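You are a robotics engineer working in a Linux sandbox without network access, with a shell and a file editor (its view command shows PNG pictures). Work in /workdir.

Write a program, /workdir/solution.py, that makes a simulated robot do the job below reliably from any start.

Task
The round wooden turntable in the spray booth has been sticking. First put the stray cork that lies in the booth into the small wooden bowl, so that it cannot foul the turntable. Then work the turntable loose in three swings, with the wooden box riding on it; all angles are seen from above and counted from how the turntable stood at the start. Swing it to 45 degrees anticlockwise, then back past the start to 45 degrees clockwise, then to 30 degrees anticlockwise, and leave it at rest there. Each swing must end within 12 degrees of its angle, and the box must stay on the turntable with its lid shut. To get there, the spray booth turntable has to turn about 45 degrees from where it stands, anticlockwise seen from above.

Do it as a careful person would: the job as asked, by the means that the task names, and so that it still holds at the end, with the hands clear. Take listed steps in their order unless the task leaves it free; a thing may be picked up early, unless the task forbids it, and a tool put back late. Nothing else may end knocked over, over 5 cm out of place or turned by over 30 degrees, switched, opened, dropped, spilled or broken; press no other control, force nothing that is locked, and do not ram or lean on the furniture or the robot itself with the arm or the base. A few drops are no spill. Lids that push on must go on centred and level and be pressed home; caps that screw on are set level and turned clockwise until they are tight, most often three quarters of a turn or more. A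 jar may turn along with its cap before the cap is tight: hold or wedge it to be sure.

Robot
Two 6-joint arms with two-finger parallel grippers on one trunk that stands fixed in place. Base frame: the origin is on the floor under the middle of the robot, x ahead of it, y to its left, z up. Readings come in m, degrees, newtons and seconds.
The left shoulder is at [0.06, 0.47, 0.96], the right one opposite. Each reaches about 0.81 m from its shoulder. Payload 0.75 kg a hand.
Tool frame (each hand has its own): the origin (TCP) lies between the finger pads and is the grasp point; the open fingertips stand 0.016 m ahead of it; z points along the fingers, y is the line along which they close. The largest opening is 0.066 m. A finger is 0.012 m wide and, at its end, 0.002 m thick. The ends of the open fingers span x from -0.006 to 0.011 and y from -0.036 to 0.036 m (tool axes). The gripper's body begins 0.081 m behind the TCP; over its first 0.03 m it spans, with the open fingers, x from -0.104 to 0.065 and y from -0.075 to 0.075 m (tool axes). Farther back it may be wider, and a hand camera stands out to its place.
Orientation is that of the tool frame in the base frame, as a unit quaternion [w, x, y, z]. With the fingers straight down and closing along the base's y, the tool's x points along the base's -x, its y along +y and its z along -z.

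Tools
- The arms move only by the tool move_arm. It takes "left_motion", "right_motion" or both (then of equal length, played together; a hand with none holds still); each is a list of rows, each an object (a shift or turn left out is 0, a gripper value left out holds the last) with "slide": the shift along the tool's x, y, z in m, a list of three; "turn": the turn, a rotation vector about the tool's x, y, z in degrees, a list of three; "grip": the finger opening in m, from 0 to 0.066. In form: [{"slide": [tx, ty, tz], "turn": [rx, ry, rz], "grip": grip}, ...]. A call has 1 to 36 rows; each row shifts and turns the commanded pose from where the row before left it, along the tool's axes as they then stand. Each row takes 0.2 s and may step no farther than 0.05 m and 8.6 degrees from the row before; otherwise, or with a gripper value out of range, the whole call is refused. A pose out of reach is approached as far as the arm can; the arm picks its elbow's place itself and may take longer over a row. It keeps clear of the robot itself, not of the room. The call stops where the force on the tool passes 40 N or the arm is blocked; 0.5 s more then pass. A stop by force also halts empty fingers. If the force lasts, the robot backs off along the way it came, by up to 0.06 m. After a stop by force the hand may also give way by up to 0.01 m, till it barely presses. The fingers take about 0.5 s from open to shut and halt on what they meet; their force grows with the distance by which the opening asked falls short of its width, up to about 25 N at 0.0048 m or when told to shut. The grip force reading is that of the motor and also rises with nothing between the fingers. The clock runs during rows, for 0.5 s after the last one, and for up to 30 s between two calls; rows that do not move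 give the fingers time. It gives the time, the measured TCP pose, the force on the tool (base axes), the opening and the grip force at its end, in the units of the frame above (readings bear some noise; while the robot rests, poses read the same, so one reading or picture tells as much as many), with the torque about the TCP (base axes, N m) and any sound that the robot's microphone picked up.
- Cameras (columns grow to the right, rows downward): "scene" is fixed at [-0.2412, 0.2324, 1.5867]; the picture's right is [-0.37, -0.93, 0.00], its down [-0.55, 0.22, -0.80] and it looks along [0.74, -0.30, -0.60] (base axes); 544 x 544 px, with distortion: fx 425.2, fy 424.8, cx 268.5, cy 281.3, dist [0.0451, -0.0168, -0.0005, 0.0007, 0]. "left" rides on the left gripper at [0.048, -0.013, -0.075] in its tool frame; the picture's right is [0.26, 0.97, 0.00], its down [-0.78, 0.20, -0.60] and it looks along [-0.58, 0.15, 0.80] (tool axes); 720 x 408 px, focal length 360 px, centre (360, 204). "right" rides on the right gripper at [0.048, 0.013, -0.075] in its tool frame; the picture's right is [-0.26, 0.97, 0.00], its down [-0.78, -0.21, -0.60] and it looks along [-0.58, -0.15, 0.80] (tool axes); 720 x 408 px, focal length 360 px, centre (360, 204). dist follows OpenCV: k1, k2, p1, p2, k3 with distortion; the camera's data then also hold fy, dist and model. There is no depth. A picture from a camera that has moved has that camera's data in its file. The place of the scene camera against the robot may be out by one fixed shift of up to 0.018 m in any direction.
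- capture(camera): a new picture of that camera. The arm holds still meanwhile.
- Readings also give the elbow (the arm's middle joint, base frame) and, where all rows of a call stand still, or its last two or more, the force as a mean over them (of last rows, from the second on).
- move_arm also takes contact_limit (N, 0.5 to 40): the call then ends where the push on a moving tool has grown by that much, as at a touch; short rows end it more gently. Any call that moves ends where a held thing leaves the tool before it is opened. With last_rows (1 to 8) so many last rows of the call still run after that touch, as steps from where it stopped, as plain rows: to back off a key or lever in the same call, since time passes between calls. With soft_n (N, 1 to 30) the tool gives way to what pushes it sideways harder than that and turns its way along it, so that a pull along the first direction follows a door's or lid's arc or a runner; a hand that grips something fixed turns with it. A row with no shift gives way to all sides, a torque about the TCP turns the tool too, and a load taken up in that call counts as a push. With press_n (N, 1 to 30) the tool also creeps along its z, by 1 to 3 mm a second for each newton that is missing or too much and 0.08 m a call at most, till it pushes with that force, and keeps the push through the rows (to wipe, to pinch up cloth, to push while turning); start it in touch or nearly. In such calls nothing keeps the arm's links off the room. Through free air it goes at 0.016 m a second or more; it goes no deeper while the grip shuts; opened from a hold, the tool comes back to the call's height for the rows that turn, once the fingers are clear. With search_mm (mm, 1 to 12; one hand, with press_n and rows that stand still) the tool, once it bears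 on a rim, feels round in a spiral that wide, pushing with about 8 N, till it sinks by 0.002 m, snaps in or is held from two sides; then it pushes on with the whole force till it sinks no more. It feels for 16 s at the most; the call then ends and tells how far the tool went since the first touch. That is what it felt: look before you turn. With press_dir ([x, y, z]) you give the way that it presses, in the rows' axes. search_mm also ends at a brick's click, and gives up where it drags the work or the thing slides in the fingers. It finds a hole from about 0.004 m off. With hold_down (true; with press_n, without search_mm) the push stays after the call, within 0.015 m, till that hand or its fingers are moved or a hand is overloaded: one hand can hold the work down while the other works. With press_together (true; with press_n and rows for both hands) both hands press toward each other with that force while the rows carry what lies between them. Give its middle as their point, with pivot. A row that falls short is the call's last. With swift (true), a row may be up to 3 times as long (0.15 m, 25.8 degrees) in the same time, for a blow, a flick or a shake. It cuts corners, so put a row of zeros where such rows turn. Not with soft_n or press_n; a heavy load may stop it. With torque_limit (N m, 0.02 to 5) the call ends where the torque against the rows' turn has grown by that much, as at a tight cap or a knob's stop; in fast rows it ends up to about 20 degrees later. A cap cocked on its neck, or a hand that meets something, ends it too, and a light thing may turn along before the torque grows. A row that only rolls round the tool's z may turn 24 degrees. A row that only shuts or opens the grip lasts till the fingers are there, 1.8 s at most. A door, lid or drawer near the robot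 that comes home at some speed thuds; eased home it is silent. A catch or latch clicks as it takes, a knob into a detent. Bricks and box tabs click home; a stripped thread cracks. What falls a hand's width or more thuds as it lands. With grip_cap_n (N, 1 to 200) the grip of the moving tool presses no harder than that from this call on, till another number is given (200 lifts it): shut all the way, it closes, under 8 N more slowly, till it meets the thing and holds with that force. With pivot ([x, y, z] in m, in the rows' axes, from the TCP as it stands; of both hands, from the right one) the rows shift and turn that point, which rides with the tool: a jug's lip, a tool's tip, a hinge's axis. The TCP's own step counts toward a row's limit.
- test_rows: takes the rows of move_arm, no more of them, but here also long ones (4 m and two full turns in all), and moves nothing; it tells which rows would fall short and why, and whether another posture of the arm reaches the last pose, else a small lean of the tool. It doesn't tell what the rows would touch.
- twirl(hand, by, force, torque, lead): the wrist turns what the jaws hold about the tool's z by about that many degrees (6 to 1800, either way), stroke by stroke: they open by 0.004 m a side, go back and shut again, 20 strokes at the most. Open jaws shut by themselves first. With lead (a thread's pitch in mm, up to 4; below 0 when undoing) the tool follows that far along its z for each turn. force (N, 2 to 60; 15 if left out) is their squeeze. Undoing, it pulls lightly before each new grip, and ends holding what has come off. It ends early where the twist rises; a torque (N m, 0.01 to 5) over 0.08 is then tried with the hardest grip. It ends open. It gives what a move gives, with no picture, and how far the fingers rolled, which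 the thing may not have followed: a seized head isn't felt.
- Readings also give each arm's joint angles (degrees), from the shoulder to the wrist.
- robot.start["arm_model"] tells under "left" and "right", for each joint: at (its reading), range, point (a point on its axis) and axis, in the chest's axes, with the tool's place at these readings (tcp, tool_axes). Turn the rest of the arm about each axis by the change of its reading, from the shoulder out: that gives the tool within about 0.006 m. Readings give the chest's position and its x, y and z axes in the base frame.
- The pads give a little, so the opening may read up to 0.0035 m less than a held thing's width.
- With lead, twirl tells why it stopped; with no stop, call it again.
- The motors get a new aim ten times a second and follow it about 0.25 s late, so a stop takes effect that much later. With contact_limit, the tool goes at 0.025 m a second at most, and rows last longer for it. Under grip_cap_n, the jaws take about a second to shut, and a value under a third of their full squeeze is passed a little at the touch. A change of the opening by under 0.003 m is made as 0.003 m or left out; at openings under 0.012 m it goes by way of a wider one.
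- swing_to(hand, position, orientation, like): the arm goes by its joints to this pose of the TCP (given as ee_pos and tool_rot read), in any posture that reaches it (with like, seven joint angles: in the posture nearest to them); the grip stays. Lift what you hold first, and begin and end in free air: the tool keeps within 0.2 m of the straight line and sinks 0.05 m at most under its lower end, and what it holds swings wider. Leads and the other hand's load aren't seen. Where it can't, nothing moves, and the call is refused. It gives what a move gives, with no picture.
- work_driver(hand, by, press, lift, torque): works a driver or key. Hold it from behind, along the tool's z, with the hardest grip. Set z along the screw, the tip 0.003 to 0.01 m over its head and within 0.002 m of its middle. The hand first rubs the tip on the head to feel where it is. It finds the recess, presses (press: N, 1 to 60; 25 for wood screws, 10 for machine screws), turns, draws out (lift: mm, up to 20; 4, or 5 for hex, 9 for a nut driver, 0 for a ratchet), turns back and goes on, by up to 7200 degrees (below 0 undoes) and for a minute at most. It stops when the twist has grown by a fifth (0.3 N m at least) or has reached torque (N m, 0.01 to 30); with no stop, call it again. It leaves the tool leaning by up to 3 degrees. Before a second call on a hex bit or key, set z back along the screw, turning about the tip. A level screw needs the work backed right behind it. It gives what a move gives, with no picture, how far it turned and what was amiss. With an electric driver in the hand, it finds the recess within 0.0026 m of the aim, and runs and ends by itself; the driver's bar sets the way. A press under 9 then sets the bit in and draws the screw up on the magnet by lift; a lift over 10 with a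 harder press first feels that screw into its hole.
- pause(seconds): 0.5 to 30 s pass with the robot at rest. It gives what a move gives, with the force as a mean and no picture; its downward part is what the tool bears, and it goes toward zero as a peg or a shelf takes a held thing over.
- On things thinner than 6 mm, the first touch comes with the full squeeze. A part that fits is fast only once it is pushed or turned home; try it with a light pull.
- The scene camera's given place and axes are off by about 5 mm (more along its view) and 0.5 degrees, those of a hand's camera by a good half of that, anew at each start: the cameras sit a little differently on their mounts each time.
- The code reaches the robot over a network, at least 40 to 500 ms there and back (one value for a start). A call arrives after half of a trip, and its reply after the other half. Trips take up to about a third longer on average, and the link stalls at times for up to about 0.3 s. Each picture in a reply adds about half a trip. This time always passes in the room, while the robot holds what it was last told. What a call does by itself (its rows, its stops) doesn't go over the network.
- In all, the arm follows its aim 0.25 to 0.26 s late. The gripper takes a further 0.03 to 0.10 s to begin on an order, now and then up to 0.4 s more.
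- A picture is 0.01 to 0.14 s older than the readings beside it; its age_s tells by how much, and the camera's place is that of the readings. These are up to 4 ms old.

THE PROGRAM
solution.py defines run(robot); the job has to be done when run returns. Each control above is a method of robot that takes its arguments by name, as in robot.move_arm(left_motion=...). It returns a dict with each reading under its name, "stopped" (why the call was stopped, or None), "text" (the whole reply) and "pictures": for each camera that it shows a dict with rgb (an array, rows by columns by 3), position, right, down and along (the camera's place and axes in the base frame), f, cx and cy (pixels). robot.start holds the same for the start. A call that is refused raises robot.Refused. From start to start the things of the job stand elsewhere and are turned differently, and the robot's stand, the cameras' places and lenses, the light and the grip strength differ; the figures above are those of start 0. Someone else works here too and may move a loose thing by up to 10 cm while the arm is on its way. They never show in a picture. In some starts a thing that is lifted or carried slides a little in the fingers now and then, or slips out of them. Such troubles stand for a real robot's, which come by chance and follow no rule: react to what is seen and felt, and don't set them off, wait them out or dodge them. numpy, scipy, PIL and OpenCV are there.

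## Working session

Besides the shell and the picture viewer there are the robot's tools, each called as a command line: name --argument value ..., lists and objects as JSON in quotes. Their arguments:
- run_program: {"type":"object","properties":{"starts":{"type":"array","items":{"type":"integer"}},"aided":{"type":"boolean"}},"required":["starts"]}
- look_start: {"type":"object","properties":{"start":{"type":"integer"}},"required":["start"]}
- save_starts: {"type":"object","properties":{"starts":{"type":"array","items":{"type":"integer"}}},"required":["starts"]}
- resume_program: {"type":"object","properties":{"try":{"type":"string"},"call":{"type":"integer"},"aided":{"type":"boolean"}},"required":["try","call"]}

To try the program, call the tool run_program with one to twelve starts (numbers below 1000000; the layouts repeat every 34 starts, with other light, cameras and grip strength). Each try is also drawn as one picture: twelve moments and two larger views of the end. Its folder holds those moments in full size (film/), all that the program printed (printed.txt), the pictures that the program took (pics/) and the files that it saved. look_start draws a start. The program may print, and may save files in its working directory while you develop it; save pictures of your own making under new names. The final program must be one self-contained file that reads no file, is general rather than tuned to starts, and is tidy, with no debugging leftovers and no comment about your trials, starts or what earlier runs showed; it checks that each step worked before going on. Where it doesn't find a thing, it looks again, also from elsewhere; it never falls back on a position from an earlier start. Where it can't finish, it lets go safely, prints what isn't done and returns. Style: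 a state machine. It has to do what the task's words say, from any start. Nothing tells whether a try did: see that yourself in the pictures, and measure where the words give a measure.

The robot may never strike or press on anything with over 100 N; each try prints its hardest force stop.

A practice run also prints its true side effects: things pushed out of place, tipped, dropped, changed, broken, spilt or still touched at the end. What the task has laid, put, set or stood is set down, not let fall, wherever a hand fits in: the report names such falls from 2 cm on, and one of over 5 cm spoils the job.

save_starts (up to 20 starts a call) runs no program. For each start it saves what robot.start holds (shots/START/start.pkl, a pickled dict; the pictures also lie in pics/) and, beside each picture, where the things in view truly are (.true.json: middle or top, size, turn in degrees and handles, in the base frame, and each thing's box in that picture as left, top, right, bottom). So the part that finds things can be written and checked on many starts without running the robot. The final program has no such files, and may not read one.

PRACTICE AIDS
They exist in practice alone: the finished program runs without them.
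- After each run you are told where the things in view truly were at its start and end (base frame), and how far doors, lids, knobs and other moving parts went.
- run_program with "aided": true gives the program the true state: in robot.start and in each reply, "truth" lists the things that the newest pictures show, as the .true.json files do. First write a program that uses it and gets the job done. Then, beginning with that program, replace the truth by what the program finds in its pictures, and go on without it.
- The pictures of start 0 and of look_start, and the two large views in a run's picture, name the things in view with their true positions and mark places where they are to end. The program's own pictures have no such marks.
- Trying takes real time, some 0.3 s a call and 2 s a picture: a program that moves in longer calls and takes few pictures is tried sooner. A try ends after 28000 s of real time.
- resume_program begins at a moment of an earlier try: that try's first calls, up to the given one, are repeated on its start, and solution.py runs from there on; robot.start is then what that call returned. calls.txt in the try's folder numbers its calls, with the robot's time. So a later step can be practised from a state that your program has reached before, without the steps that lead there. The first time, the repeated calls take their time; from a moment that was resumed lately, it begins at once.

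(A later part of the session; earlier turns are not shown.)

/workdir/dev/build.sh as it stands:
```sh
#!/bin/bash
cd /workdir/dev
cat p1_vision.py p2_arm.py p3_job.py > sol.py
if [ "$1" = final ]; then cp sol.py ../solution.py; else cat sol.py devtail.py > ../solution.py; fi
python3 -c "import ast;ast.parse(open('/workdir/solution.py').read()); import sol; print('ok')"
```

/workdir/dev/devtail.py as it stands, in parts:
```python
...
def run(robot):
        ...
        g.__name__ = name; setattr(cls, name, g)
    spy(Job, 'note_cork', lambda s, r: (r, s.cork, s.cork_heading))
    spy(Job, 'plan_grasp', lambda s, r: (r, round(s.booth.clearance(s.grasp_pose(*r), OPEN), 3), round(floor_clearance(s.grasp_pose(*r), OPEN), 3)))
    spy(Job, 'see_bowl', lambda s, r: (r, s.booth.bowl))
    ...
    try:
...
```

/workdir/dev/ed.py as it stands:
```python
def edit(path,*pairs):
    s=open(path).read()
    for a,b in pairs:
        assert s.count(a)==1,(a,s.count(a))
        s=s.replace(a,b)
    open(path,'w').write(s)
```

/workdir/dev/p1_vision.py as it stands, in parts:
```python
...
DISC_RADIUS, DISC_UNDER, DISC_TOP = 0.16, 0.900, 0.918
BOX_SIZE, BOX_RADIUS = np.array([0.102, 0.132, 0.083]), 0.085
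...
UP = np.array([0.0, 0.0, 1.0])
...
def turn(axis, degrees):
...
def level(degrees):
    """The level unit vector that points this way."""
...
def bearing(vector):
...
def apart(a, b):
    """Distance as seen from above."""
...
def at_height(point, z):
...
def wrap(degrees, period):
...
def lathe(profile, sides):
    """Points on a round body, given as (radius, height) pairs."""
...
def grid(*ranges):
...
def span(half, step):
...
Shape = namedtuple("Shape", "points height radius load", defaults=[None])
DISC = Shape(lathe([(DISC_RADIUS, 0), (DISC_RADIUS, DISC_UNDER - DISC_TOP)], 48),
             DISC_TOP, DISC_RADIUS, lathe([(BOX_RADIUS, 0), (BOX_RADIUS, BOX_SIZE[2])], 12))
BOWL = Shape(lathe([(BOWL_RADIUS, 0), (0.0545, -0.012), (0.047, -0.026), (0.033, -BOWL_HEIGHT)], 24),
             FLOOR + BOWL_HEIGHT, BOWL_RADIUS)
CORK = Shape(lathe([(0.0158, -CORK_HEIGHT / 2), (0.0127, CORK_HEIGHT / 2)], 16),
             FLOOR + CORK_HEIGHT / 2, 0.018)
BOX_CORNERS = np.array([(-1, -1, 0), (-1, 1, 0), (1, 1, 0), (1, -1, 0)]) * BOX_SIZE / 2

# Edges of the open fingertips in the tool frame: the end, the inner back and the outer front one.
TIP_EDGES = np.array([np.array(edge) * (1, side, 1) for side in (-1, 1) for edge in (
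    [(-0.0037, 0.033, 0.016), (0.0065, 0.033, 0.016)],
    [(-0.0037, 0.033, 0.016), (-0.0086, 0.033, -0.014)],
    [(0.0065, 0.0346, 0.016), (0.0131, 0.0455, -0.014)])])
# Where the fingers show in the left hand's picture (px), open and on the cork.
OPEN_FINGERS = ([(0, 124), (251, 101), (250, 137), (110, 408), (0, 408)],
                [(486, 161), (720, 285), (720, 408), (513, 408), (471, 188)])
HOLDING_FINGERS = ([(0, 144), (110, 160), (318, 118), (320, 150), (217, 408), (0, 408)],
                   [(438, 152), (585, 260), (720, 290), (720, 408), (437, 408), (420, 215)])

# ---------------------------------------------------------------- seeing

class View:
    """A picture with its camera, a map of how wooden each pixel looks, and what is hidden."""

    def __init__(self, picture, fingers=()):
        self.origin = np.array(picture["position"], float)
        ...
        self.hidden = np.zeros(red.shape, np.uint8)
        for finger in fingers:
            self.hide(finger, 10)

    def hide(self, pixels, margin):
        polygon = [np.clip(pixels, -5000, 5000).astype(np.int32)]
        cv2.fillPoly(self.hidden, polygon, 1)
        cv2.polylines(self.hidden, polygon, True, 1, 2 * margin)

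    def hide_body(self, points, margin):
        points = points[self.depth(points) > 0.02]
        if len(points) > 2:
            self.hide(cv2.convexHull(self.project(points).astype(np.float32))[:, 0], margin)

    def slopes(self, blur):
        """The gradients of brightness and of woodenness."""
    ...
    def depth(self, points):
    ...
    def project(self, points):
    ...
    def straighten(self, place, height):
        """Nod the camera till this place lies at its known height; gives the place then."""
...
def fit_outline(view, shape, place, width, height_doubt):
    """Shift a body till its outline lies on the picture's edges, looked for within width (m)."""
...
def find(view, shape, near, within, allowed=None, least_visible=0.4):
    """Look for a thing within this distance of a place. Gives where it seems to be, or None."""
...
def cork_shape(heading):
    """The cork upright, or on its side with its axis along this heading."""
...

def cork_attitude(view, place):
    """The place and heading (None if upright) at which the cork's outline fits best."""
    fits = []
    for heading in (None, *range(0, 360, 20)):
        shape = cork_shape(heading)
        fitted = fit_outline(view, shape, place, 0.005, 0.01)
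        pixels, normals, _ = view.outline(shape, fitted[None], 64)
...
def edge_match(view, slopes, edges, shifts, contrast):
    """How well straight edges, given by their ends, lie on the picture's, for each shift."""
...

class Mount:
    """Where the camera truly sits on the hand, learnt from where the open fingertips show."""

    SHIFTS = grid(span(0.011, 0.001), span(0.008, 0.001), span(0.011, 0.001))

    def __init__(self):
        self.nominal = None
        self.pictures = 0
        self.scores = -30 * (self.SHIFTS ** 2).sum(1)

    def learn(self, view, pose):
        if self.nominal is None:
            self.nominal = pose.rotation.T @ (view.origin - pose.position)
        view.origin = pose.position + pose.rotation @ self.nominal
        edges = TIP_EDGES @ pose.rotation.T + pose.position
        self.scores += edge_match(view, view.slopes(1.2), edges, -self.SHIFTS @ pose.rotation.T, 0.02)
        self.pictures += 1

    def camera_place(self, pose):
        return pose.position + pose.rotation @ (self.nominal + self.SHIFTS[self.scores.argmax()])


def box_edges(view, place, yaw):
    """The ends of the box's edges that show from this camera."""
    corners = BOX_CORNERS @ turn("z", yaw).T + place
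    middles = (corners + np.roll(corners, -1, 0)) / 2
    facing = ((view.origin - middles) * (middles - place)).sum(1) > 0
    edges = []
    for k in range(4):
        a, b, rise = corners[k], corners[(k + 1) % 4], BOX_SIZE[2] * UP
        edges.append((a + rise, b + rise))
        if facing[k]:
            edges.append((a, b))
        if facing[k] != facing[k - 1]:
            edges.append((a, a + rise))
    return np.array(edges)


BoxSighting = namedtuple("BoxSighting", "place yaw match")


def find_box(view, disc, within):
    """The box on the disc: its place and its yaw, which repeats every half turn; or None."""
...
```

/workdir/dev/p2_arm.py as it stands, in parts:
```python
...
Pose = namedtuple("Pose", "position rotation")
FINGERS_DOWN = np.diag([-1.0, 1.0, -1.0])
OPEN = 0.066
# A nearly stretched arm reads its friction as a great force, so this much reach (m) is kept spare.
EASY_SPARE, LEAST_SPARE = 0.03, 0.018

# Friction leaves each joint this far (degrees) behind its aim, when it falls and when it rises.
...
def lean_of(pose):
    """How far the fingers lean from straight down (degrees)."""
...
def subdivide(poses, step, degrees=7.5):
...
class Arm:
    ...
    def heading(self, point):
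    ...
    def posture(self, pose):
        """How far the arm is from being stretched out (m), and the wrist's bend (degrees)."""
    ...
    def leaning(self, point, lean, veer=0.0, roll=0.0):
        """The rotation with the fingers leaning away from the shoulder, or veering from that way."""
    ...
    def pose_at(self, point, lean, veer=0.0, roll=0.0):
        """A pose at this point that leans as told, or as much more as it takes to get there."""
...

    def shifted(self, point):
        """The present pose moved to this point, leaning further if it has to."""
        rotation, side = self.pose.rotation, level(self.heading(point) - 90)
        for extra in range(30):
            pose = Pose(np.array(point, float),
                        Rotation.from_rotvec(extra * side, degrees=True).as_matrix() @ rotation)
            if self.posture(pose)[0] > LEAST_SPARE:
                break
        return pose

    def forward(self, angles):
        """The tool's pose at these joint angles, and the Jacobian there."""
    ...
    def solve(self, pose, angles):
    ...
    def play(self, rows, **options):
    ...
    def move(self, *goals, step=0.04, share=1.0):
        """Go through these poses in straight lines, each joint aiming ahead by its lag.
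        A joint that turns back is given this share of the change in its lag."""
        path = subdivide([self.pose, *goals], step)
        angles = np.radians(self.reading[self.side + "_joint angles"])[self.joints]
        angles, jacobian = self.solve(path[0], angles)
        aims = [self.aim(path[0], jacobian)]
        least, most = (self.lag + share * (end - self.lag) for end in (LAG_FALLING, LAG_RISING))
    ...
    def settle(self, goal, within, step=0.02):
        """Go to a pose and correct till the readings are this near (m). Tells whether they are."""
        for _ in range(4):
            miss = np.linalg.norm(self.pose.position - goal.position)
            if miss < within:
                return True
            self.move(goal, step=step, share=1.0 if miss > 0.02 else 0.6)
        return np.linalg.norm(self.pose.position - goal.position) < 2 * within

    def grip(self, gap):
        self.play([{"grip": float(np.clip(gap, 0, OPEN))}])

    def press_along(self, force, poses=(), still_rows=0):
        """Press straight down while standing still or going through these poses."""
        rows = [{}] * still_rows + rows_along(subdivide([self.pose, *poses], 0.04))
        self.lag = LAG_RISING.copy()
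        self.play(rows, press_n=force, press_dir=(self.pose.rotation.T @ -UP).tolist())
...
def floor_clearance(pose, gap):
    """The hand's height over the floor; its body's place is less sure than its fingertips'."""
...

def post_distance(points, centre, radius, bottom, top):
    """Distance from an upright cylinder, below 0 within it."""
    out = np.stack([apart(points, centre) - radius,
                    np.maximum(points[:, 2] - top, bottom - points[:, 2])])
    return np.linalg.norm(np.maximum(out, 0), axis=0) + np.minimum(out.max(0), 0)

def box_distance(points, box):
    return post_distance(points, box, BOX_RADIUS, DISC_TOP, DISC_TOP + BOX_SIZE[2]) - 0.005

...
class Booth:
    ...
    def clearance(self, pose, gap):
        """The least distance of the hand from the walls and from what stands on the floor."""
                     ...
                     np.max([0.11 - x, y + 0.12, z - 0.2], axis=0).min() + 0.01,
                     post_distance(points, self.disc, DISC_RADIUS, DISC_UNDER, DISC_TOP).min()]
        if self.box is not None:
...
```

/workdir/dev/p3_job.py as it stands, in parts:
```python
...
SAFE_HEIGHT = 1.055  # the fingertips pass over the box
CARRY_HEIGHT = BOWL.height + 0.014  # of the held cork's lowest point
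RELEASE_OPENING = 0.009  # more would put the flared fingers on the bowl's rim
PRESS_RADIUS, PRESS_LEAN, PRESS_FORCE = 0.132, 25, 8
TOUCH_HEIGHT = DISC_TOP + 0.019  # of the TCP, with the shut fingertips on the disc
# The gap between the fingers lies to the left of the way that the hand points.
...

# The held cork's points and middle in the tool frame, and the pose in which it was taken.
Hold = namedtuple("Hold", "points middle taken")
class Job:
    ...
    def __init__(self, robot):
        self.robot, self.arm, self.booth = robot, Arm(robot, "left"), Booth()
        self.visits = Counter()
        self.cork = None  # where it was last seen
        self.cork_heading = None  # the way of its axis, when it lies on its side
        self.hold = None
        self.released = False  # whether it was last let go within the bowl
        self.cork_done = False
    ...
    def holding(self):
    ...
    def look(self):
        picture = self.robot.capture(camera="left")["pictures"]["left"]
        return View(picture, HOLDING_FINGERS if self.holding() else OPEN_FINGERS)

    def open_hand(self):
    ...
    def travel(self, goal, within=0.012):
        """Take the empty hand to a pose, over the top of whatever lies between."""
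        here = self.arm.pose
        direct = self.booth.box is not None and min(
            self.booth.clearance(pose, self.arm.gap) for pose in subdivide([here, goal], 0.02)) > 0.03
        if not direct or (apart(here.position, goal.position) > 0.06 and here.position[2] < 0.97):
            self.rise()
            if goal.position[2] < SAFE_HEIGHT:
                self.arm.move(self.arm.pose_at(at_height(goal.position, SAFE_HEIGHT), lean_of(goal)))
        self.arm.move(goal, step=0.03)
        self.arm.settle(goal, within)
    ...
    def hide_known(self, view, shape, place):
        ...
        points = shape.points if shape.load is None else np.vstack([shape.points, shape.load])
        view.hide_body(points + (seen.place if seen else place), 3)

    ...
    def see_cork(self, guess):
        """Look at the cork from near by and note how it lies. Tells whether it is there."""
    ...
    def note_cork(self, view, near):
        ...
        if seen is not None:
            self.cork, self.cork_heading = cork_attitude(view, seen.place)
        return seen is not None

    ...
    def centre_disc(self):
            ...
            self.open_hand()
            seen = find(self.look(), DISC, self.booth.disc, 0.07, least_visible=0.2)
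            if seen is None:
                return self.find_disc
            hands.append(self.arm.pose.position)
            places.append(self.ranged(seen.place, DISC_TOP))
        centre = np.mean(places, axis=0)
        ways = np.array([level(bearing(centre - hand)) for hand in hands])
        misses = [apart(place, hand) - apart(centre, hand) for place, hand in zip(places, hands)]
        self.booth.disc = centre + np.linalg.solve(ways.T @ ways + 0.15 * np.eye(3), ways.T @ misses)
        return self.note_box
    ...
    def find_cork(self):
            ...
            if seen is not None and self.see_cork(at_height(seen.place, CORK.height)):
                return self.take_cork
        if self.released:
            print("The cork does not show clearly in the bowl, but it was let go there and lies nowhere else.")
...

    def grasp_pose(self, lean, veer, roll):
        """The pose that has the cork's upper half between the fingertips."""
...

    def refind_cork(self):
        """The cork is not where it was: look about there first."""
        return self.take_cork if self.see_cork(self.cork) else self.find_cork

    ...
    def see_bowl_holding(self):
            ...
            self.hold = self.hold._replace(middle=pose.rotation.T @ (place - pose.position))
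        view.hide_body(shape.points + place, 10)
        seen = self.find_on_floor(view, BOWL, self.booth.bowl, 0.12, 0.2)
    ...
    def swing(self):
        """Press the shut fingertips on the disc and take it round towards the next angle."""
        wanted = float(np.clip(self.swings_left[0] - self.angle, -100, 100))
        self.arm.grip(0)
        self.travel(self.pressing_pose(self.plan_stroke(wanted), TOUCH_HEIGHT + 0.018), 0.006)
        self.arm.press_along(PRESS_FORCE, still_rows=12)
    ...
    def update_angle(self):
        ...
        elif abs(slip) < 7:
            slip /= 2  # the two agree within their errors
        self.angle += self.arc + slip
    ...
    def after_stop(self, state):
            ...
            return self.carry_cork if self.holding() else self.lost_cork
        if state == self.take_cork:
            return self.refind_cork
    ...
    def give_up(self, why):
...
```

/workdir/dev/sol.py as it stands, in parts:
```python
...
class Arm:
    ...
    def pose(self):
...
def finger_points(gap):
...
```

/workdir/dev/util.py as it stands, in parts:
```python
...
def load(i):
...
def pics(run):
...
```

```bash
cd /workdir/dev && cp p1_vision.py p1_vision.v2 && cp p2_arm.py p2_arm.v2 && cp p3_job.py p3_job.v2 && python3 - <<'E'
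import pickle,numpy as np
L=pickle.load(open('/workdir/runs/009_start9/log.pkl','rb'))
print(L[4][0],[k for k in L[4][1]]); print(L[4][1]['text'][:600])
for i in range(1,len(L)):
    if L[i][0].startswith('cap') and 'left_ee_pos' in L[i][1]: print(np.array(L[i][1]['left_ee_pos'])-L[i-1][1]['left_ee_pos'])
E
cat > m6.py <<'E'
import sys,glob,time; from util import *; from sol import *
np.set_printoptions(precision=1,suppress=True,linewidth=200)
D=pickle.load(open('cal.pkl','rb'))
def ranged(hand,place,height):
    reach=np.sqrt(np.sum((place-hand)**2)-(height-hand[2])**2); return at_height(hand+reach*level(bearing(place-hand)),height)
TOP=DISC._replace(points=lathe([(0.16,0)],48))
S={}
for run,P in D.items():
    T=P[-1][2]; d=at_height(T['spray booth turntable']['pivot'],DISC_TOP)
    S[run]=(d,[(v,find(v,DISC,d,0.06,least_visible=0.2).place,po) for t,p,T,po in P[1:3] for v in [View(p,OPEN_FINGERS)]])
def centre(hands,places,reg):
    c=np.mean(places,0); ways=np.array([level(bearing(c-h)) for h in hands]); m=[apart(p,h)-apart(c,h) for p,h in zip(places,hands)]
    return c+np.linalg.solve(ways.T@ways+reg*np.eye(3),ways.T@m)
for name,sh,doubt,flat in (('now',DISC,None,0),('tight',DISC,0.002,1),('top',TOP,0.02,0),('top.004',TOP,0.004,1),('top.002',TOP,0.002,1),('top.001',TOP,0.001,1)):
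  for reg in (0.15,0.5):
    E=[]
    for run,(d,V) in S.items():
        hands=[po.position for v,s,po in V]
        pl=[ranged(po.position,fit_outline(v,sh,at_height(s,DISC_TOP) if flat else s,0.008,doubt) if doubt else s,DISC_TOP) for v,s,po in V]
        c=centre(hands,pl,reg); w=bearing(d-np.array([0.06,0.47,0]))
        E.append(1000*turn('z',-w)@(c-d))
    print(name,reg,np.mean(E,0)[:2],np.std(E,0)[:2],np.abs(E).max(0)[:2],len(E))
E
python3 m6.py
```

```text
cap find_disc/survey/look ['stopped', 'text', 'taken', 'truth', 'pictures', 'args']
taken
now 0.15 [ 8.5 -4.1] [5.  9.3] [15.6 21.4] 14
now 0.5 [ 8.2 -2.2] [4.6 7.2] [14.9 16.6] 14
tight 0.15 [ 7.8 -3.7] [4.1 6.6] [14.4 15.3] 14
tight 0.5 [ 7.5 -1.9] [4.3 5.3] [14.5 11.4] 14
top 0.15 [1.7 2.1] [6.6 5.7] [13.5 13.9] 14
top 0.5 [1.6 2.2] [5.9 4.4] [12.1 10.7] 14
top.004 0.15 [ 0.6 -1.8] [2.6 7.7] [ 7.5 17. ] 14
top.004 0.5 [ 0.6 -0.7] [2.7 6.2] [ 7.6 12.1] 14
top.002 0.15 [ 1.2 -1.2] [2.2 6.6] [ 7.4 13.6] 14
top.002 0.5 [ 1.2 -0.2] [2.3 5.3] [ 7.5 10. ] 14
top.001 0.15 [ 1.2 -1.2] [2.1 6.6] [ 7.4 13.7] 14
top.001 0.5 [ 1.2 -0.2] [2.3 5.2] [ 7.5 10.3] 14
```

```bash
cd /workdir/dev && sed -i "s/for name,sh,doubt,flat in (.*/for name,sh,doubt,flat in (('top.002',TOP,0.002,1),):/; s/for reg in (0.15,0.5)/for reg in (0.5,1,2,100)/" m6.py && python3 m6.py
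cat > m7.py <<'E'
import sys,glob,time; from util import *; from sol import *
np.set_printoptions(precision=1,suppress=True,linewidth=200)
D=pickle.load(open('cal.pkl','rb'))
TOP=DISC._replace(points=lathe([(0.16,0)],48))
def refine(v,b,stages):
    place,yaw=b.place,b.yaw
    for ys,yst,half,step,zh,zs,blur in stages:
        yaws,shifts=yaw+span(ys,yst),grid(span(half,step),span(half,step),span(zh,zs))
        sl=v.slopes(blur)
        def lid(y):
            E=box_edges(v,place,y); return E[(E[...,2]>place[2]+0.05).all(1)]
        sc=np.array([edge_match(v,sl,lid(y),shifts,0.02) for y in yaws])
        i,j=np.unravel_index(sc.argmax(),sc.shape); place,yaw=place+shifts[j],yaws[i]
    return yaw
modes=[[(5,0.5,0.004,0.001,0.006,0.003,1.2)],[(5,1,0.006,0.002,0.009,0.003,1.6),(2,0.25,0.002,0.0005,0.003,0.003,1.0)],[(5,0.5,0.005,0.001,0.009,0.003,1.6)],[(5,0.5,0.005,0.001,0.0,0.003,1.3)]]
allr=[]
for run,P in D.items():
    T=P[-1][2]; d=at_height(T['spray booth turntable']['pivot'],DISC_TOP); o=[]
    for t,p,T,po in P:
        if 'see_box' not in t: continue
        v=View(p,OPEN_FINGERS); s=find(v,DISC,d,0.06,least_visible=0.3); pl=v.straighten(s.place,DISC_TOP); b=find_box(v,pl,0.021); tr=T['spray booth turntable']['now']
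        t0=time.time(); o.append([b.yaw-tr]+[refine(v,b,m)-tr for m in modes])
    o=np.array(o)
    if len(o)>3: print(run,*o.T); allr.append(o[1:]-o[0])
a=np.vstack(allr); print('rms',np.sqrt((a**2).mean(0)),'max',np.abs(a).max(0),time.time()-t0)
E
python3 m7.py
```

```text
top.002 0.5 [ 1.2 -0.2] [2.3 5.3] [ 7.5 10. ] 14
top.002 1 [1.2 0.5] [2.5 4.7] [7.6 8.2] 14
top.002 2 [1.1 1.1] [2.7 4.5] [7.8 8.7] 14
top.002 100 [1.1 2.1] [3.2 5. ] [ 8.1 11.3] 14
007_start0 [5.  1.3 3.3 3.9] [2.5 1.8 2.3 2.4] [2.5 2.  1.8 2.6] [1.5 1.8 2.3 3.4] [3.  1.8 2.3 2.9]
007_start2 [ 1.   1.3  2.3 -0.4] [1.5 1.3 1.3 1.6] [1.  0.8 1.3 1.4] [1.5 0.8 1.8 1.6] [1.5 0.8 0.8 1.6]
008_start14 [ 0.   2.3 -0.6  0.6] [0.5 2.8 2.4 2.6] [2.5 1.8 2.4 2.4] [3.  1.8 2.4 2.6] [2.5 2.8 2.4 2.6]
008_start19 [0.  1.4 2.7 1.3] [2.5 1.9 2.7 2.3] [2.5 1.9 3.2 2.3] [3.  1.9 2.7 2.3] [3.  1.9 2.2 2.3]
008_start5 [7.  8.2 4.9 3.  6.4] [3.  3.2 2.4 2.  3.9] [3.8 3.2 2.4 3.  3.6] [2.5 3.2 1.9 1.5 3.9] [3.  3.2 2.4 2.5 4.4]
009_start11 [-2.  -2.  -0.4 -1.1  0.4] [-2.  -1.5 -2.9 -1.1 -0.6] [-2.2 -1.8 -0.9 -1.9 -0.4] [-2.  -4.5 -0.9 -1.6 -0.6] [-2.  -1.5 -2.9 -1.1 -0.6]
009_start3 [-3.  -3.  -0.6 -1.4 -2. ] [-2.5 -2.5 -3.1 -1.9 -1.5] [-2.5 -2.5 -2.6 -2.4 -2. ] [-2.5 -2.5 -3.1 -3.4 -1.5] [-1.  -1.5 -3.1 -3.4 -1.5]
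009_start4 [ 2.  -2.  -1.2 -3.1  0.8] [-2.  -3.5 -3.2 -3.6 -2.7] [-2.5 -3.2 -2.7 -3.9 -2.7] [-3.  -3.  -3.7 -3.6 -1.7] [-2.5 -2.5 -2.7 -4.1 -2.2]
009_start6 [ 4.   5.  -1.   0.3  1.   0.1] [ 0.5  0.5  0.  -0.2  0.5  0.6] [0.2 0.5 0.5 0.  1.5 0.6] [0.  0.  0.  0.3 0.  0.1] [ 1.5  1.   0.  -0.7  1.   0.1]
009_start7 [-1.  -1.   0.   0.8  1.3] [1.5 1.5 0.5 0.8 1.3] [1.8 1.8 0.2 0.8 0.1] [2.  2.  0.  0.8 0.3] [2.  1.5 0.5 0.8 0.3]
009_start8 [5.  6.  5.8 4.3 6.3] [6.  6.5 4.3 5.8 6.3] [6.2 6.  6.  5.8 5.3] [6.5 6.  6.3 5.3 6.3] [6.5 6.  4.3 5.3 6.3]
rms [2.3 0.9 0.7 0.9 1.1] max [5.1 2.3 1.9 2.5 2.4] 0.19988346099853516
```

```bash
cd /workdir/dev && python3 - <<'E'
from ed import edit
s=open('p1_vision.py').read()
a=s.index('# Where the fingers show in the left'); b=s.index('\n\n# ---------------------------------------------------------------- seeing')
s=s[:a]+s[b:]
a=s.index('class Mount:'); 
s=s[:a]+'''class Mount:
    """How far the camera sits off its given place on the hand, learnt from the open fingertips."""

    SHIFTS = grid(span(0.011, 0.001), span(0.008, 0.001), span(0.011, 0.001))

    def __init__(self):
        self.scores = -30 * (self.SHIFTS ** 2).sum(1)
        self.pictures = 0

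    def learn(self, view, pose):
        edges = TIP_EDGES @ pose.rotation.T + pose.position
        self.scores += edge_match(view, view.slopes(1.2), edges, -self.SHIFTS @ pose.rotation.T, 0.02)
        self.pictures += 1

    @property
    def shift(self):
        return self.SHIFTS[self.scores.argmax()]


def box_edges(view, place, yaw):
    """The ends of the box's edges that show from this camera, the lid's four first."""
    corners, rise = BOX_CORNERS @ turn("z", yaw).T + place, BOX_SIZE[2] * UP
    sides = np.stack([corners, np.roll(corners, -1, 0)], axis=1)
    facing = ((view.origin - sides.mean(1)) * (sides.mean(1) - place)).sum(1) > 0
    uprights = np.stack([corners, corners + rise], axis=1)[facing != np.roll(facing, 1)]
    return np.vstack([sides + rise, sides[facing], uprights])


BoxSighting = namedtuple("BoxSighting", "place yaw match")


def find_box(view, disc, within):
    """The box on the disc: its place and its yaw, which repeats every half turn; or None."""
    def refit(box, yaws, across, rises, blur, lid_only=False):
        slopes, shifts = view.slopes(blur), grid(across, across, rises)
        count, contrast = (4, 0.02) if lid_only else (None, 0.012)
        scores = np.array([edge_match(view, slopes, box_edges(view, box.place, box.yaw + yaw)[:count],
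                                      shifts, contrast) for yaw in yaws])
        i, j = np.unravel_index(scores.argmax(), scores.shape)
        return BoxSighting(box.place + shifts[j], box.yaw + yaws[i], scores.max())

    box = refit(BoxSighting(disc, 0.0, 0.0), span(90, 5), span(within, 0.007), [0.0], 2.5)
    box = refit(box, span(7, 1), span(0.008, 0.002), [0.0], 1.2)
    if box.match < 0.4:
        return None
    # The lid's edges are the sharpest, so they have the last word on the yaw.
    lid = refit(box, span(5, 1), span(0.006, 0.002), span(0.009, 0.003), 1.6, lid_only=True)
    lid = refit(lid, span(2, 0.25), span(0.002, 0.0005), span(0.003, 0.003), 1.0, lid_only=True)
    return box._replace(yaw=lid.yaw)
'''
open('p1_vision.py','w').write(s)
edit('p1_vision.py',
('''BOWL = Shape(''','''DISC_FACE = DISC._replace(points=lathe([(DISC_RADIUS, 0)], 48))
BOWL = Shape('''),
('def __init__(self, picture, fingers=()):','def __init__(self, picture):'),
('''        for finger in fingers:
            self.hide(finger, 10)

    def hide(self, pixels, margin):
        polygon = [np.clip(pixels, -5000, 5000).astype(np.int32)]
        cv2.fillPoly(self.hidden, polygon, 1)
        cv2.polylines(self.hidden, polygon, True, 1, 2 * margin)

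    def hide_body(self, points, margin):
        points = points[self.depth(points) > 0.02]
        if len(points) > 2:
            self.hide(cv2.convexHull(self.project(points).astype(np.float32))[:, 0], margin)
''','''
    def hide(self, points, margin):
        """Blank out a convex body and this many pixels round it."""
        points = points[self.depth(points) > 0.012]
        if len(points) > 2:
            hull = [cv2.convexHull(np.clip(self.project(points), -5000, 5000).astype(np.int32))]
            cv2.fillPoly(self.hidden, hull, 1)
            cv2.polylines(self.hidden, hull, True, 1, 2 * margin)
'''),
('''def cork_attitude(view, place):
    """The place and heading (None if upright) at which the cork's outline fits best."""
    fits = []
''','''def cork_attitude(view, seen, height_doubt):
    """The place and heading (None if upright) at which the cork's outline fits best."""
    ray = seen - view.origin
    place, fits = view.origin + ray * (CORK.height - view.origin[2]) / ray[2], []
'''),
('fitted = fit_outline(view, shape, place, 0.005, 0.01)','fitted = fit_outline(view, shape, place, 0.005, height_doubt)'),
)
E
./build.sh; cat > k1.py <<'E'
import sys,glob,time; from util import *; from sol import *
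D=pickle.load(open('cal.pkl','rb'))
ims=[]
for run in ['009_start8','008_start5','009_start1']:
    P=[x for x in pics(run) if x[1]=='left' and x[0]!='start']
    for key in ('take_cork/look','see_bowl_holding'):
        k=[i for i,x in enumerate(P) if key in x[0]]
        if not k: continue
        t,p,T,po=D[run][k[-1]]; gap=P[k[-1]][4]['left_finger_gap']
        v=View(p); F=finger_points(gap)
        for sd in (-1,1): v.hide(F[F[:,1]*sd>0]@po.rotation.T+po.position,4)
        im=(255*(p['rgb']/255.)**0.55).astype(np.uint8)
        cs,_=cv2.findContours(v.hidden,cv2.RETR_LIST,cv2.CHAIN_APPROX_NONE); cv2.drawContours(im,cs,-1,(0,255,0),1); ims.append(im)
montage(ims,2,'/workdir/pics/a.png',0.9)
E
python3 k1.py
```

```text
ok
```

View /workdir/pics/a.png

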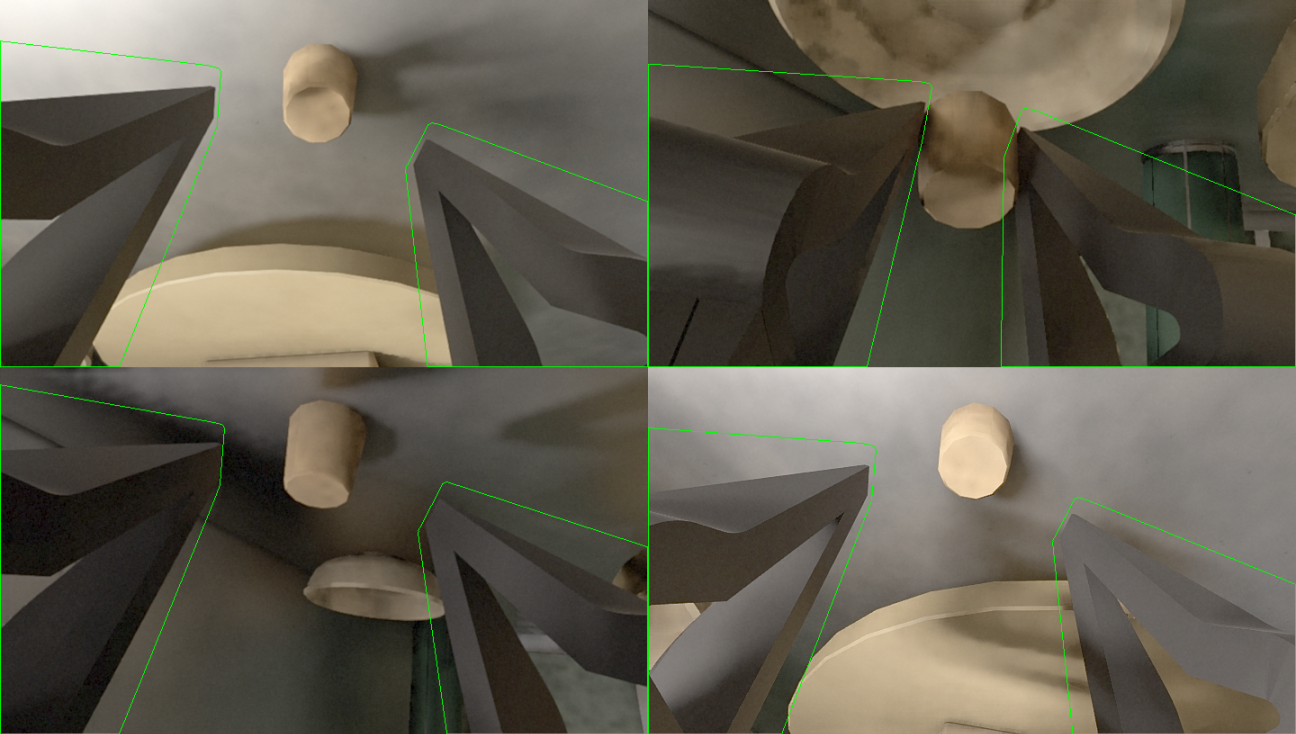

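```bash
cd /workdir/dev && python3 - <<'E'
from ed import edit
s=open('p1_vision.py').read()
a=s.index('# Edges of the open fingertips'); b=s.index('\n\n# ---------------------------------------------------------------- seeing')
s=s[:a]+'''# A shut finger as the camera sees it, in the tool frame: the corners of its tip, then of its base.
FINGER = np.array([(-0.0037, 0, 0.016), (0.0065, 0.0016, 0.016), (0.0065, 0, 0.016),
                   (-0.0161, 0, -0.06), (0.0232, 0.0292, -0.06), (0.0232, 0, -0.06)])
OPEN = 0.066
'''+s[b:]
open('p1_vision.py','w').write(s)
edit('p1_vision.py',('''

# ---------------------------------------------------------------- seeing
''','''

def finger_corners(gap):
    return [(FINGER + (0, gap / 2, 0)) * (1, side, 1) for side in (-1, 1)]


# ---------------------------------------------------------------- seeing
'''),
('''        edges = TIP_EDGES @ pose.rotation.T + pose.position
''','''        edges = np.array([edge for corners in finger_corners(OPEN) for edge in (
            corners[[0, 2]], *((corners[k], 0.6 * corners[k] + 0.4 * corners[k + 3]) for k in (0, 1)))])
        edges = edges @ pose.rotation.T + pose.position
'''))
edit('p2_arm.py',('OPEN = 0.066\n',''))
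edit('k1.py',("for sd in (-1,1): v.hide(F[F[:,1]*sd>0]@po.rotation.T+po.position,4)","[v.hide(F@po.rotation.T+po.position,10) for F in finger_corners(gap)]"))
E
./build.sh; python3 k1.py
```

```text
ok
```

View /workdir/pics/a.png

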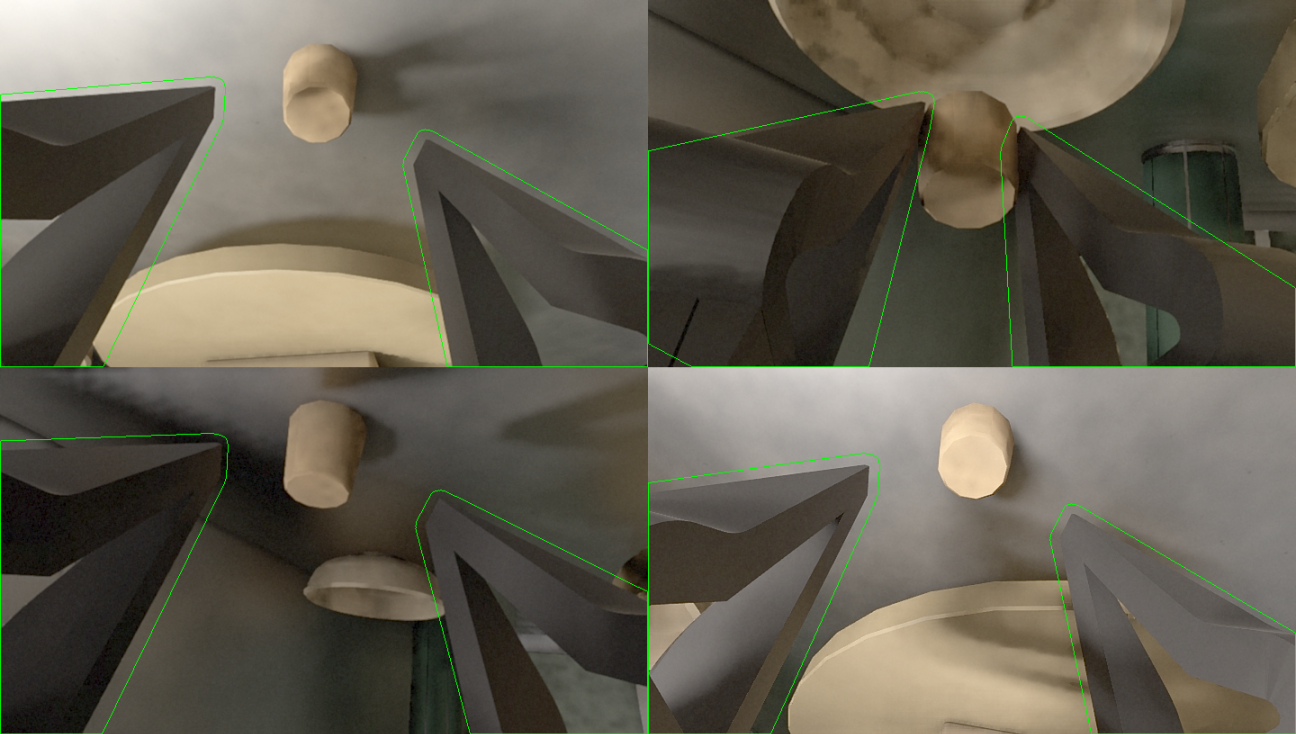

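```bash
cd /workdir/dev && python3 - <<'E'
from ed import edit
edit('p2_arm.py',
('''EASY_SPARE, LEAST_SPARE = 0.03, 0.018
''','''AMPLE_SPARE, EASY_SPARE, LEAST_SPARE = 0.07, 0.03, 0.018
'''),
('''        """The present pose moved to this point, leaning further if it has to."""
        rotation, side = self.pose.rotation, level(self.heading(point) - 90)
''','''        """The present pose moved to this point, leaning further if it would stretch the arm."""
        rotation, side = self.pose.rotation, level(self.heading(point) - 90)
        spare = np.clip(self.posture(self.pose)[0] + 0.002, LEAST_SPARE, AMPLE_SPARE)
'''),
('''            if self.posture(pose)[0] > LEAST_SPARE:
                break
        return pose

    def forward''','''            if self.posture(pose)[0] > spare:
                break
        return pose

    def forward'''),
('''        path = subdivide([self.pose, *goals], step)
        angles =''','''        path = subdivide([self.pose, *goals], step)
        if min(self.posture(pose)[0] for pose in path) < 0.06:
            path = subdivide([self.pose, *goals], min(step, 0.02))
        angles ='''),
('''        for _ in range(4):
            miss = np.linalg.norm(self.pose.position - goal.position)
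            if miss < within:
                return True
            self.move(goal, step=step, share=1.0 if miss > 0.02 else 0.6)
        return np.linalg.norm(self.pose.position - goal.position) < 2 * within

    def grip(self, gap):
        self.play([{"grip": float(np.clip(gap, 0, OPEN))}])
''','''        miss = np.linalg.norm(self.pose.position - goal.position)
        for _ in range(4):
            if miss < within:
                break
            self.move(goal, step=step, share=1.0 if miss > 0.02 else 0.6)
            before, miss = miss, np.linalg.norm(self.pose.position - goal.position)
            if miss > max(0.012, before / 2):
                break  # something is in the way
        return miss < 2 * within

    def grip(self, gap, force=200):
        self.play([{"grip": float(np.clip(gap, 0, OPEN))}], grip_cap_n=force)
'''),
('''def post_distance(points, centre, radius, bottom, top):
    """Distance from an upright cylinder, below 0 within it."""
    out = np.stack([apart(points, centre) - radius,
                    np.maximum(points[:, 2] - top, bottom - points[:, 2])])
''','''def post_distance(points, centre, radius, top):
    """Distance from an upright cylinder, below 0 within it."""
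    out = np.stack([apart(points, centre) - radius, points[:, 2] - top])
'''),
('BOX_RADIUS, DISC_TOP, DISC_TOP + BOX_SIZE[2])','BOX_RADIUS, DISC_TOP + BOX_SIZE[2])'),
('DISC_RADIUS, DISC_UNDER, DISC_TOP).min()]','DISC_RADIUS, DISC_TOP).min()]'),
)
s=open('p3_job.py').read()
a=s.index('    def grasp_pose('); b=s.index('    def refind_cork(')
s=s[:a]+'''    def grasp_pose(self, grasp, stand_off=(0, 0, 0)):
        """The pose that has the cork's upper half between the fingertips, or this far short of it."""
        rotation = self.arm.leaning(self.cork, grasp.lean, grasp.veer, grasp.roll)
        height = np.clip(self.cork[2], CORK.height - 0.003, CORK.height + 0.005)
        above = 0.003 if self.cork_heading is None else 0.001
        return Pose(at_height(self.cork, height + above) - rotation @ (PINCH + stand_off), rotation)

    def plan_grasp(self):
        """The grasp that keeps clearest, with a lean near the one needed over the bowl."""
        wanted = min(lean_of(self.arm.pose_at(self.booth.bowl, 20)), 38)

        def awkwardness(grasp):
            pose = self.grasp_pose(grasp)
            spare, bend = self.arm.posture(pose)
            askew = 0
            if self.cork_heading is not None:
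                askew = abs(wrap(bearing(pose.rotation[:, 1]) - self.cork_heading, 90))
            return (8000 * max(0.006 - floor_clearance(pose, grasp.opening), 0) + 2 * max(25 - bend, 0)
                    + 8000 * max(LEAST_SPARE - spare, 0) + 300 * max(EASY_SPARE - spare, 0)
                    + 0.3 * abs(grasp.lean - wanted) + 0.2 * abs(grasp.veer) + 0.2 * abs(grasp.roll)
                    + 0.5 * askew + 700 * (OPEN - grasp.opening))

        def risk(grasp):
            room = min(self.booth.clearance(self.grasp_pose(grasp, stand_off), grasp.opening)
                       for stand_off in (*STAND_OFFS, (0, 0, 0)))
            tried = sum(abs(grasp.roll - other.roll) < 20 and abs(grasp.lean - other.lean) < 10
                        for other in self.failed_grasps)
            return 3000 * max(0.02 - room, 0) + 9000 * max(0.007 - room, 0) + 15 * tried

        grasps = map(Grasp._make, grid(np.arange(6, 61, 4), span(30, 15), span(105, 15), [OPEN, 0.052]))
        best, least = None, np.inf
        for cost, grasp in sorted((awkwardness(grasp), grasp) for grasp in grasps):
            if cost > least:
                break
            cost += risk(grasp)
            if cost < least:
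                best, least = grasp, cost
        return best

    def cork_stays(self):
        """Look at the cork again. Tells whether it is still about where it was."""
        guess = self.cork
        return self.note_cork(self.look(), guess) and apart(self.cork, guess) < 0.025

    def reach_for_cork(self):
        """Close in on the cork, looking again at each stage."""
        self.released = False
        self.grasp = self.plan_grasp()
        if self.arm.posture(self.grasp_pose(self.grasp))[0] < 0.003:
            return self.give_up("the cork lies out of reach")
        self.travel(self.grasp_pose(self.grasp, STAND_OFFS[0]), 0.006)
        if self.grasp.opening < OPEN:
            self.arm.grip(self.grasp.opening)
        if not self.cork_stays():
            return self.refind_cork
        self.arm.settle(self.grasp_pose(self.grasp, STAND_OFFS[1]), 0.006)
        return self.take_cork if self.cork_stays() else self.refind_cork

    def take_cork(self):
        """Bring the fingers round the cork till it shows between them, and grip it gently first."""
        self.failed_grasps.append(self.grasp)
        for slack in (0.004, 0.005, 0.007):
            if not (self.arm.settle(self.grasp_pose(self.grasp), 0.004, step=0.012) and self.cork_stays()):
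                return self.refind_cork
            pose = self.arm.pose
            miss = pose.rotation.T @ (self.grasp_pose(self.grasp).position - pose.position)
            if (np.abs(miss) < slack + np.array([0, 0.004, 0.002])).all():
                break
        else:
            return self.refind_cork
        self.arm.grip(0, TOUCH_GRIP)
        if not 0.023 < self.arm.gap < 0.037:
            self.arm.grip(self.grasp.opening)
            return self.refind_cork
        self.arm.grip(0, HOLD_GRIP)
        self.failed_grasps.pop()
        self.hold = Hold(cork_shape(self.cork_heading).points @ pose.rotation,
                         pose.rotation.T @ (self.cork - pose.position) * (1, 0, 1), pose)
        return self.carry_cork

'''+s[b:]
open('p3_job.py','w').write(s)
edit('p3_job.py',
('''RELEASE_OPENING =''','''# In the tool frame: where the cork is pinched, and how far short of that the hand stops to look.
PINCH, STAND_OFFS = np.array([0.001, 0, 0.008]), ((-0.02, 0, 0.075), (-0.005, 0, 0.04))
TOUCH_GRIP, HOLD_GRIP = 5, 15
RELEASE_OPENING ='''),
('''# The held cork's points''','''Grasp = namedtuple("Grasp", "lean veer roll opening")
# The held cork's points'''),
('''        self.visits = Counter()
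''','''        self.mount, self.visits = Mount(), Counter()
'''),
('''        self.hold = None
        self.released = False  # whether''','''        self.grasp, self.failed_grasps, self.hold = None, [], None
        self.released = False  # whether'''),
('''        picture = self.robot.capture(camera="left")["pictures"]["left"]
        return View(picture, HOLDING_FINGERS if self.holding() else OPEN_FINGERS)
''','''        view, pose = View(self.robot.capture(camera="left")["pictures"]["left"]), self.arm.pose
        if self.mount.pictures < 4 and self.arm.gap > OPEN - 0.001:
            self.mount.learn(view, pose)
        view.origin += pose.rotation @ self.mount.shift
        for corners in finger_corners(self.arm.gap):
            view.hide(corners @ pose.rotation.T + pose.position, 10)
        return view
'''),
('''        direct = self.booth.box is not None and min(
            self.booth.clearance(pose, self.arm.gap) for pose in subdivide([here, goal], 0.02)) > 0.03
''','''        direct = False
        if self.booth.box is not None:
            rooms = [self.booth.clearance(pose, self.arm.gap) for pose in subdivide([here, goal], 0.02)]
            direct = min(rooms) > np.clip(rooms[-1] - 0.002, 0.015, 0.03)
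'''),
('''            if goal.position[2] < SAFE_HEIGHT:
                self.arm.move(self.arm.pose_at(at_height(goal.position, SAFE_HEIGHT), lean_of(goal)))
''','''            if goal.position[2] < SAFE_HEIGHT:
                self.arm.move(self.arm.eased(Pose(at_height(goal.position, SAFE_HEIGHT), goal.rotation), EASY_SPARE))
'''),
('view.hide_body(points + (seen.place if seen else place), 3)','view.hide(points + (seen.place if seen else place), 3)'),
('view.hide_body(shape.points + place, 10)','view.hide(shape.points + place, 10)'),
('''            self.cork, self.cork_heading = cork_attitude(view, seen.place)
''','''            doubt = 0.0013 + 0.025 * apart(seen.place, self.arm.pose.position)
            self.cork, self.cork_heading = cork_attitude(view, seen.place, doubt)
'''),
('''            seen = find(self.look(), DISC, self.booth.disc, 0.07, least_visible=0.2)
            if seen is None:
                return self.find_disc
            hands.append(self.arm.pose.position)
            places.append(self.ranged(seen.place, DISC_TOP))
''','''            view = self.look()
            seen = find(view, DISC, self.booth.disc, 0.07, least_visible=0.2)
            if seen is None:
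                return self.find_disc
            face = fit_outline(view, DISC_FACE, at_height(seen.place, DISC_TOP), 0.008, 0.002)
            hands.append(self.arm.pose.position)
            places.append(self.ranged(face, DISC_TOP))
'''),
('0.15 * np.eye(3)','np.eye(3)'),
('''                return self.take_cork
        if self.released''','''                return self.reach_for_cork
        if self.released'''),
('return self.take_cork if self.see_cork(self.cork) else self.find_cork','return self.reach_for_cork if self.see_cork(self.cork) else self.find_cork'),
('''        wanted = float(np.clip(self.swings_left[0] - self.angle, -100, 100))
''','''        wanted = float(np.clip(self.swings_left[0] - self.angle, -100, 100))
        wanted -= np.sign(wanted) * RUN_ON
'''),
('''TOUCH_HEIGHT =''','''RUN_ON = 2  # degrees that the disc goes on after the fingertips' aim has stopped
TOUCH_HEIGHT ='''),
('slip /= 2  # the two agree within their errors','slip *= 0.75  # the two agree within their errors'),
('        if state == self.take_cork:','        if state in (self.reach_for_cork, self.take_cork):'),
)
edit('p2_arm.py',
('''    def shifted(self, point):
        """The present pose moved to this point, leaning further if it would stretch the arm."""
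        rotation, side = self.pose.rotation, level(self.heading(point) - 90)
        spare = np.clip(self.posture(self.pose)[0] + 0.002, LEAST_SPARE, AMPLE_SPARE)
        for extra in range(30):
            pose = Pose(np.array(point, float),
                        Rotation.from_rotvec(extra * side, degrees=True).as_matrix() @ rotation)
            if self.posture(pose)[0] > spare:
                break
        return pose
''','''    def eased(self, pose, spare):
        """This pose, leaning further from the shoulder till so much reach is spare."""
        nod = Rotation.from_rotvec(level(self.heading(pose.position) - 90), degrees=True).as_matrix()
        for _ in range(30):
            if self.posture(pose)[0] > spare:
                break
            pose = Pose(pose.position, nod @ pose.rotation)
        return pose

    def shifted(self, point):
        """The present pose moved to this point, leaning further if that would stretch the arm."""
        spare = np.clip(self.posture(self.pose)[0] + 0.002, LEAST_SPARE, AMPLE_SPARE)
        return self.eased(Pose(np.array(point, float), self.pose.rotation), spare)
'''))
edit('devtail.py',("round(s.booth.clearance(s.grasp_pose(*r), OPEN), 3), round(floor_clearance(s.grasp_pose(*r), OPEN), 3)","round(s.booth.clearance(s.grasp_pose(r), r.opening), 3), round(floor_clearance(s.grasp_pose(r), r.opening), 3)"),
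("(r, s.cork, s.cork_heading))","(r, s.cork, s.cork_heading, 'tool', s.arm.pose.rotation.T@(s.cork-s.arm.pose.position) if r else 0))"))
E
./build.sh; ls ../shots; python3 -c "
from util import *
s,T=load(0); print(T.keys()); print(T)"
```

```text
ok
0
1
10
11
12
13
14
15
16
17
18
19
2
20
21
22
23
3
4
5
6
7
8
9
dict_keys(['bottle cork', 'nut bowl', 'spray booth turntable', 'settled paint tin', 'spray booth fan switch', 'tin shaker door', 'keepsake box lid', 'keepsake box', 'tin shaker stop button', 'tin shaker start button'])
{'bottle cork': {'name': 'bottle cork', 'centre': [0.418, 0.292, 0.887], 'size': [0.032, 0.032, 0.03], 'yaw': -105.0, 'tilt': 0, 'foot_top_z': [0.872, 0.902], 'box': [122, 374, 139, 393]}, 'nut bowl': {'name': 'nut bowl', 'centre': [0.58, -0.005, 0.891], 'size': [0.116, 0.113, 0.037], 'yaw': 166.0, 'tilt': 0, 'foot_top_z': [0.872, 0.909], 'box': [217, 284, 262, 316]}, 'spray booth turntable': {'name': 'spray booth turntable', 'centre': [0.64, 0.25, 0.906], 'handles': [[0.49, 0.25, 0.91]], 'moves': 'turns', 'axis': [0.0, 0.0, 1.0], 'pivot': [0.64, 0.25, 0.9], 'now': 0.0, 'shut_open': [0.0, 360.0], 'box': [63, 267, 200, 357]}, 'settled paint tin': {'name': 'settled paint tin', 'centre': [0.42, -0.45, 0.927], 'size': [0.084, 0.084, 0.095], 'yaw': -90.0, 'tilt': 0, 'foot_top_z': [0.88, 0.975], 'box': [404, 262, 447, 312]}, 'spray booth fan switch': {'name': 'spray booth fan switch', 'centre': [0.331, -0.18, 1.156], 'handles': [[0.316, -0.18, 1.149]], 'moves': 'turns', 'axis': [0.0, 1.0, 0.0], 'pivot': [0.34, -0.18, 1.16], 'now': -0.0, 'shut_open': [0.0, 50.0], 'box': [355, 241, 374, 262]}, 'tin shaker door': {'name': 'tin shaker door', 'centre': [0.629, -0.454, 1.101], 'handles': [[0.584, -0.58, 1.101]], 'moves': 'turns', 'axis': [0.0, 0.0, -1.0], 'pivot':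 [0.621, -0.3, 0.962], 'now': 0.0, 'shut_open': [0.0, 110.0], 'box': [358, 131, 448, 239]}, 'keepsake box lid': {'name': 'keepsake box lid', 'centre': [0.638, 0.25, 0.996], 'handles': [[0.587, 0.25, 0.996]], 'moves': 'turns', 'axis': [0.0, 1.0, 0.0], 'pivot': [0.691, 0.25, 0.991], 'now': -0.0, 'shut_open': [0.0, 100.0], 'box': [96, 261, 159, 299]}, 'keepsake box': {'name': 'keepsake box', 'centre': [0.64, 0.25, 0.954], 'size': [0.13, 0.1, 0.073], 'yaw': -90.0, 'tilt': 0, 'foot_top_z': [0.918, 0.991], 'box': [101, 286, 164, 322]}, 'tin shaker stop button': {'name': 'tin shaker stop button', 'centre': [0.634, -0.472, 0.912], 'handles': [[0.628, -0.472, 0.912]], 'moves': 'slides', 'axis': [1.0, 0.0, 0.0], 'now': -0.0, 'shut_open': [0.0, 0.004], 'box': [377, 244, 388, 253]}, 'tin shaker start button': {'name': 'tin shaker start button', 'centre': [0.634, -0.428, 0.912], 'handles': [[0.628, -0.428, 0.912]], 'moves': 'slides', 'axis': [1.0, 0.0, 0.0], 'now': -0.0, 'shut_open': [0.0, 0.004]}}
```

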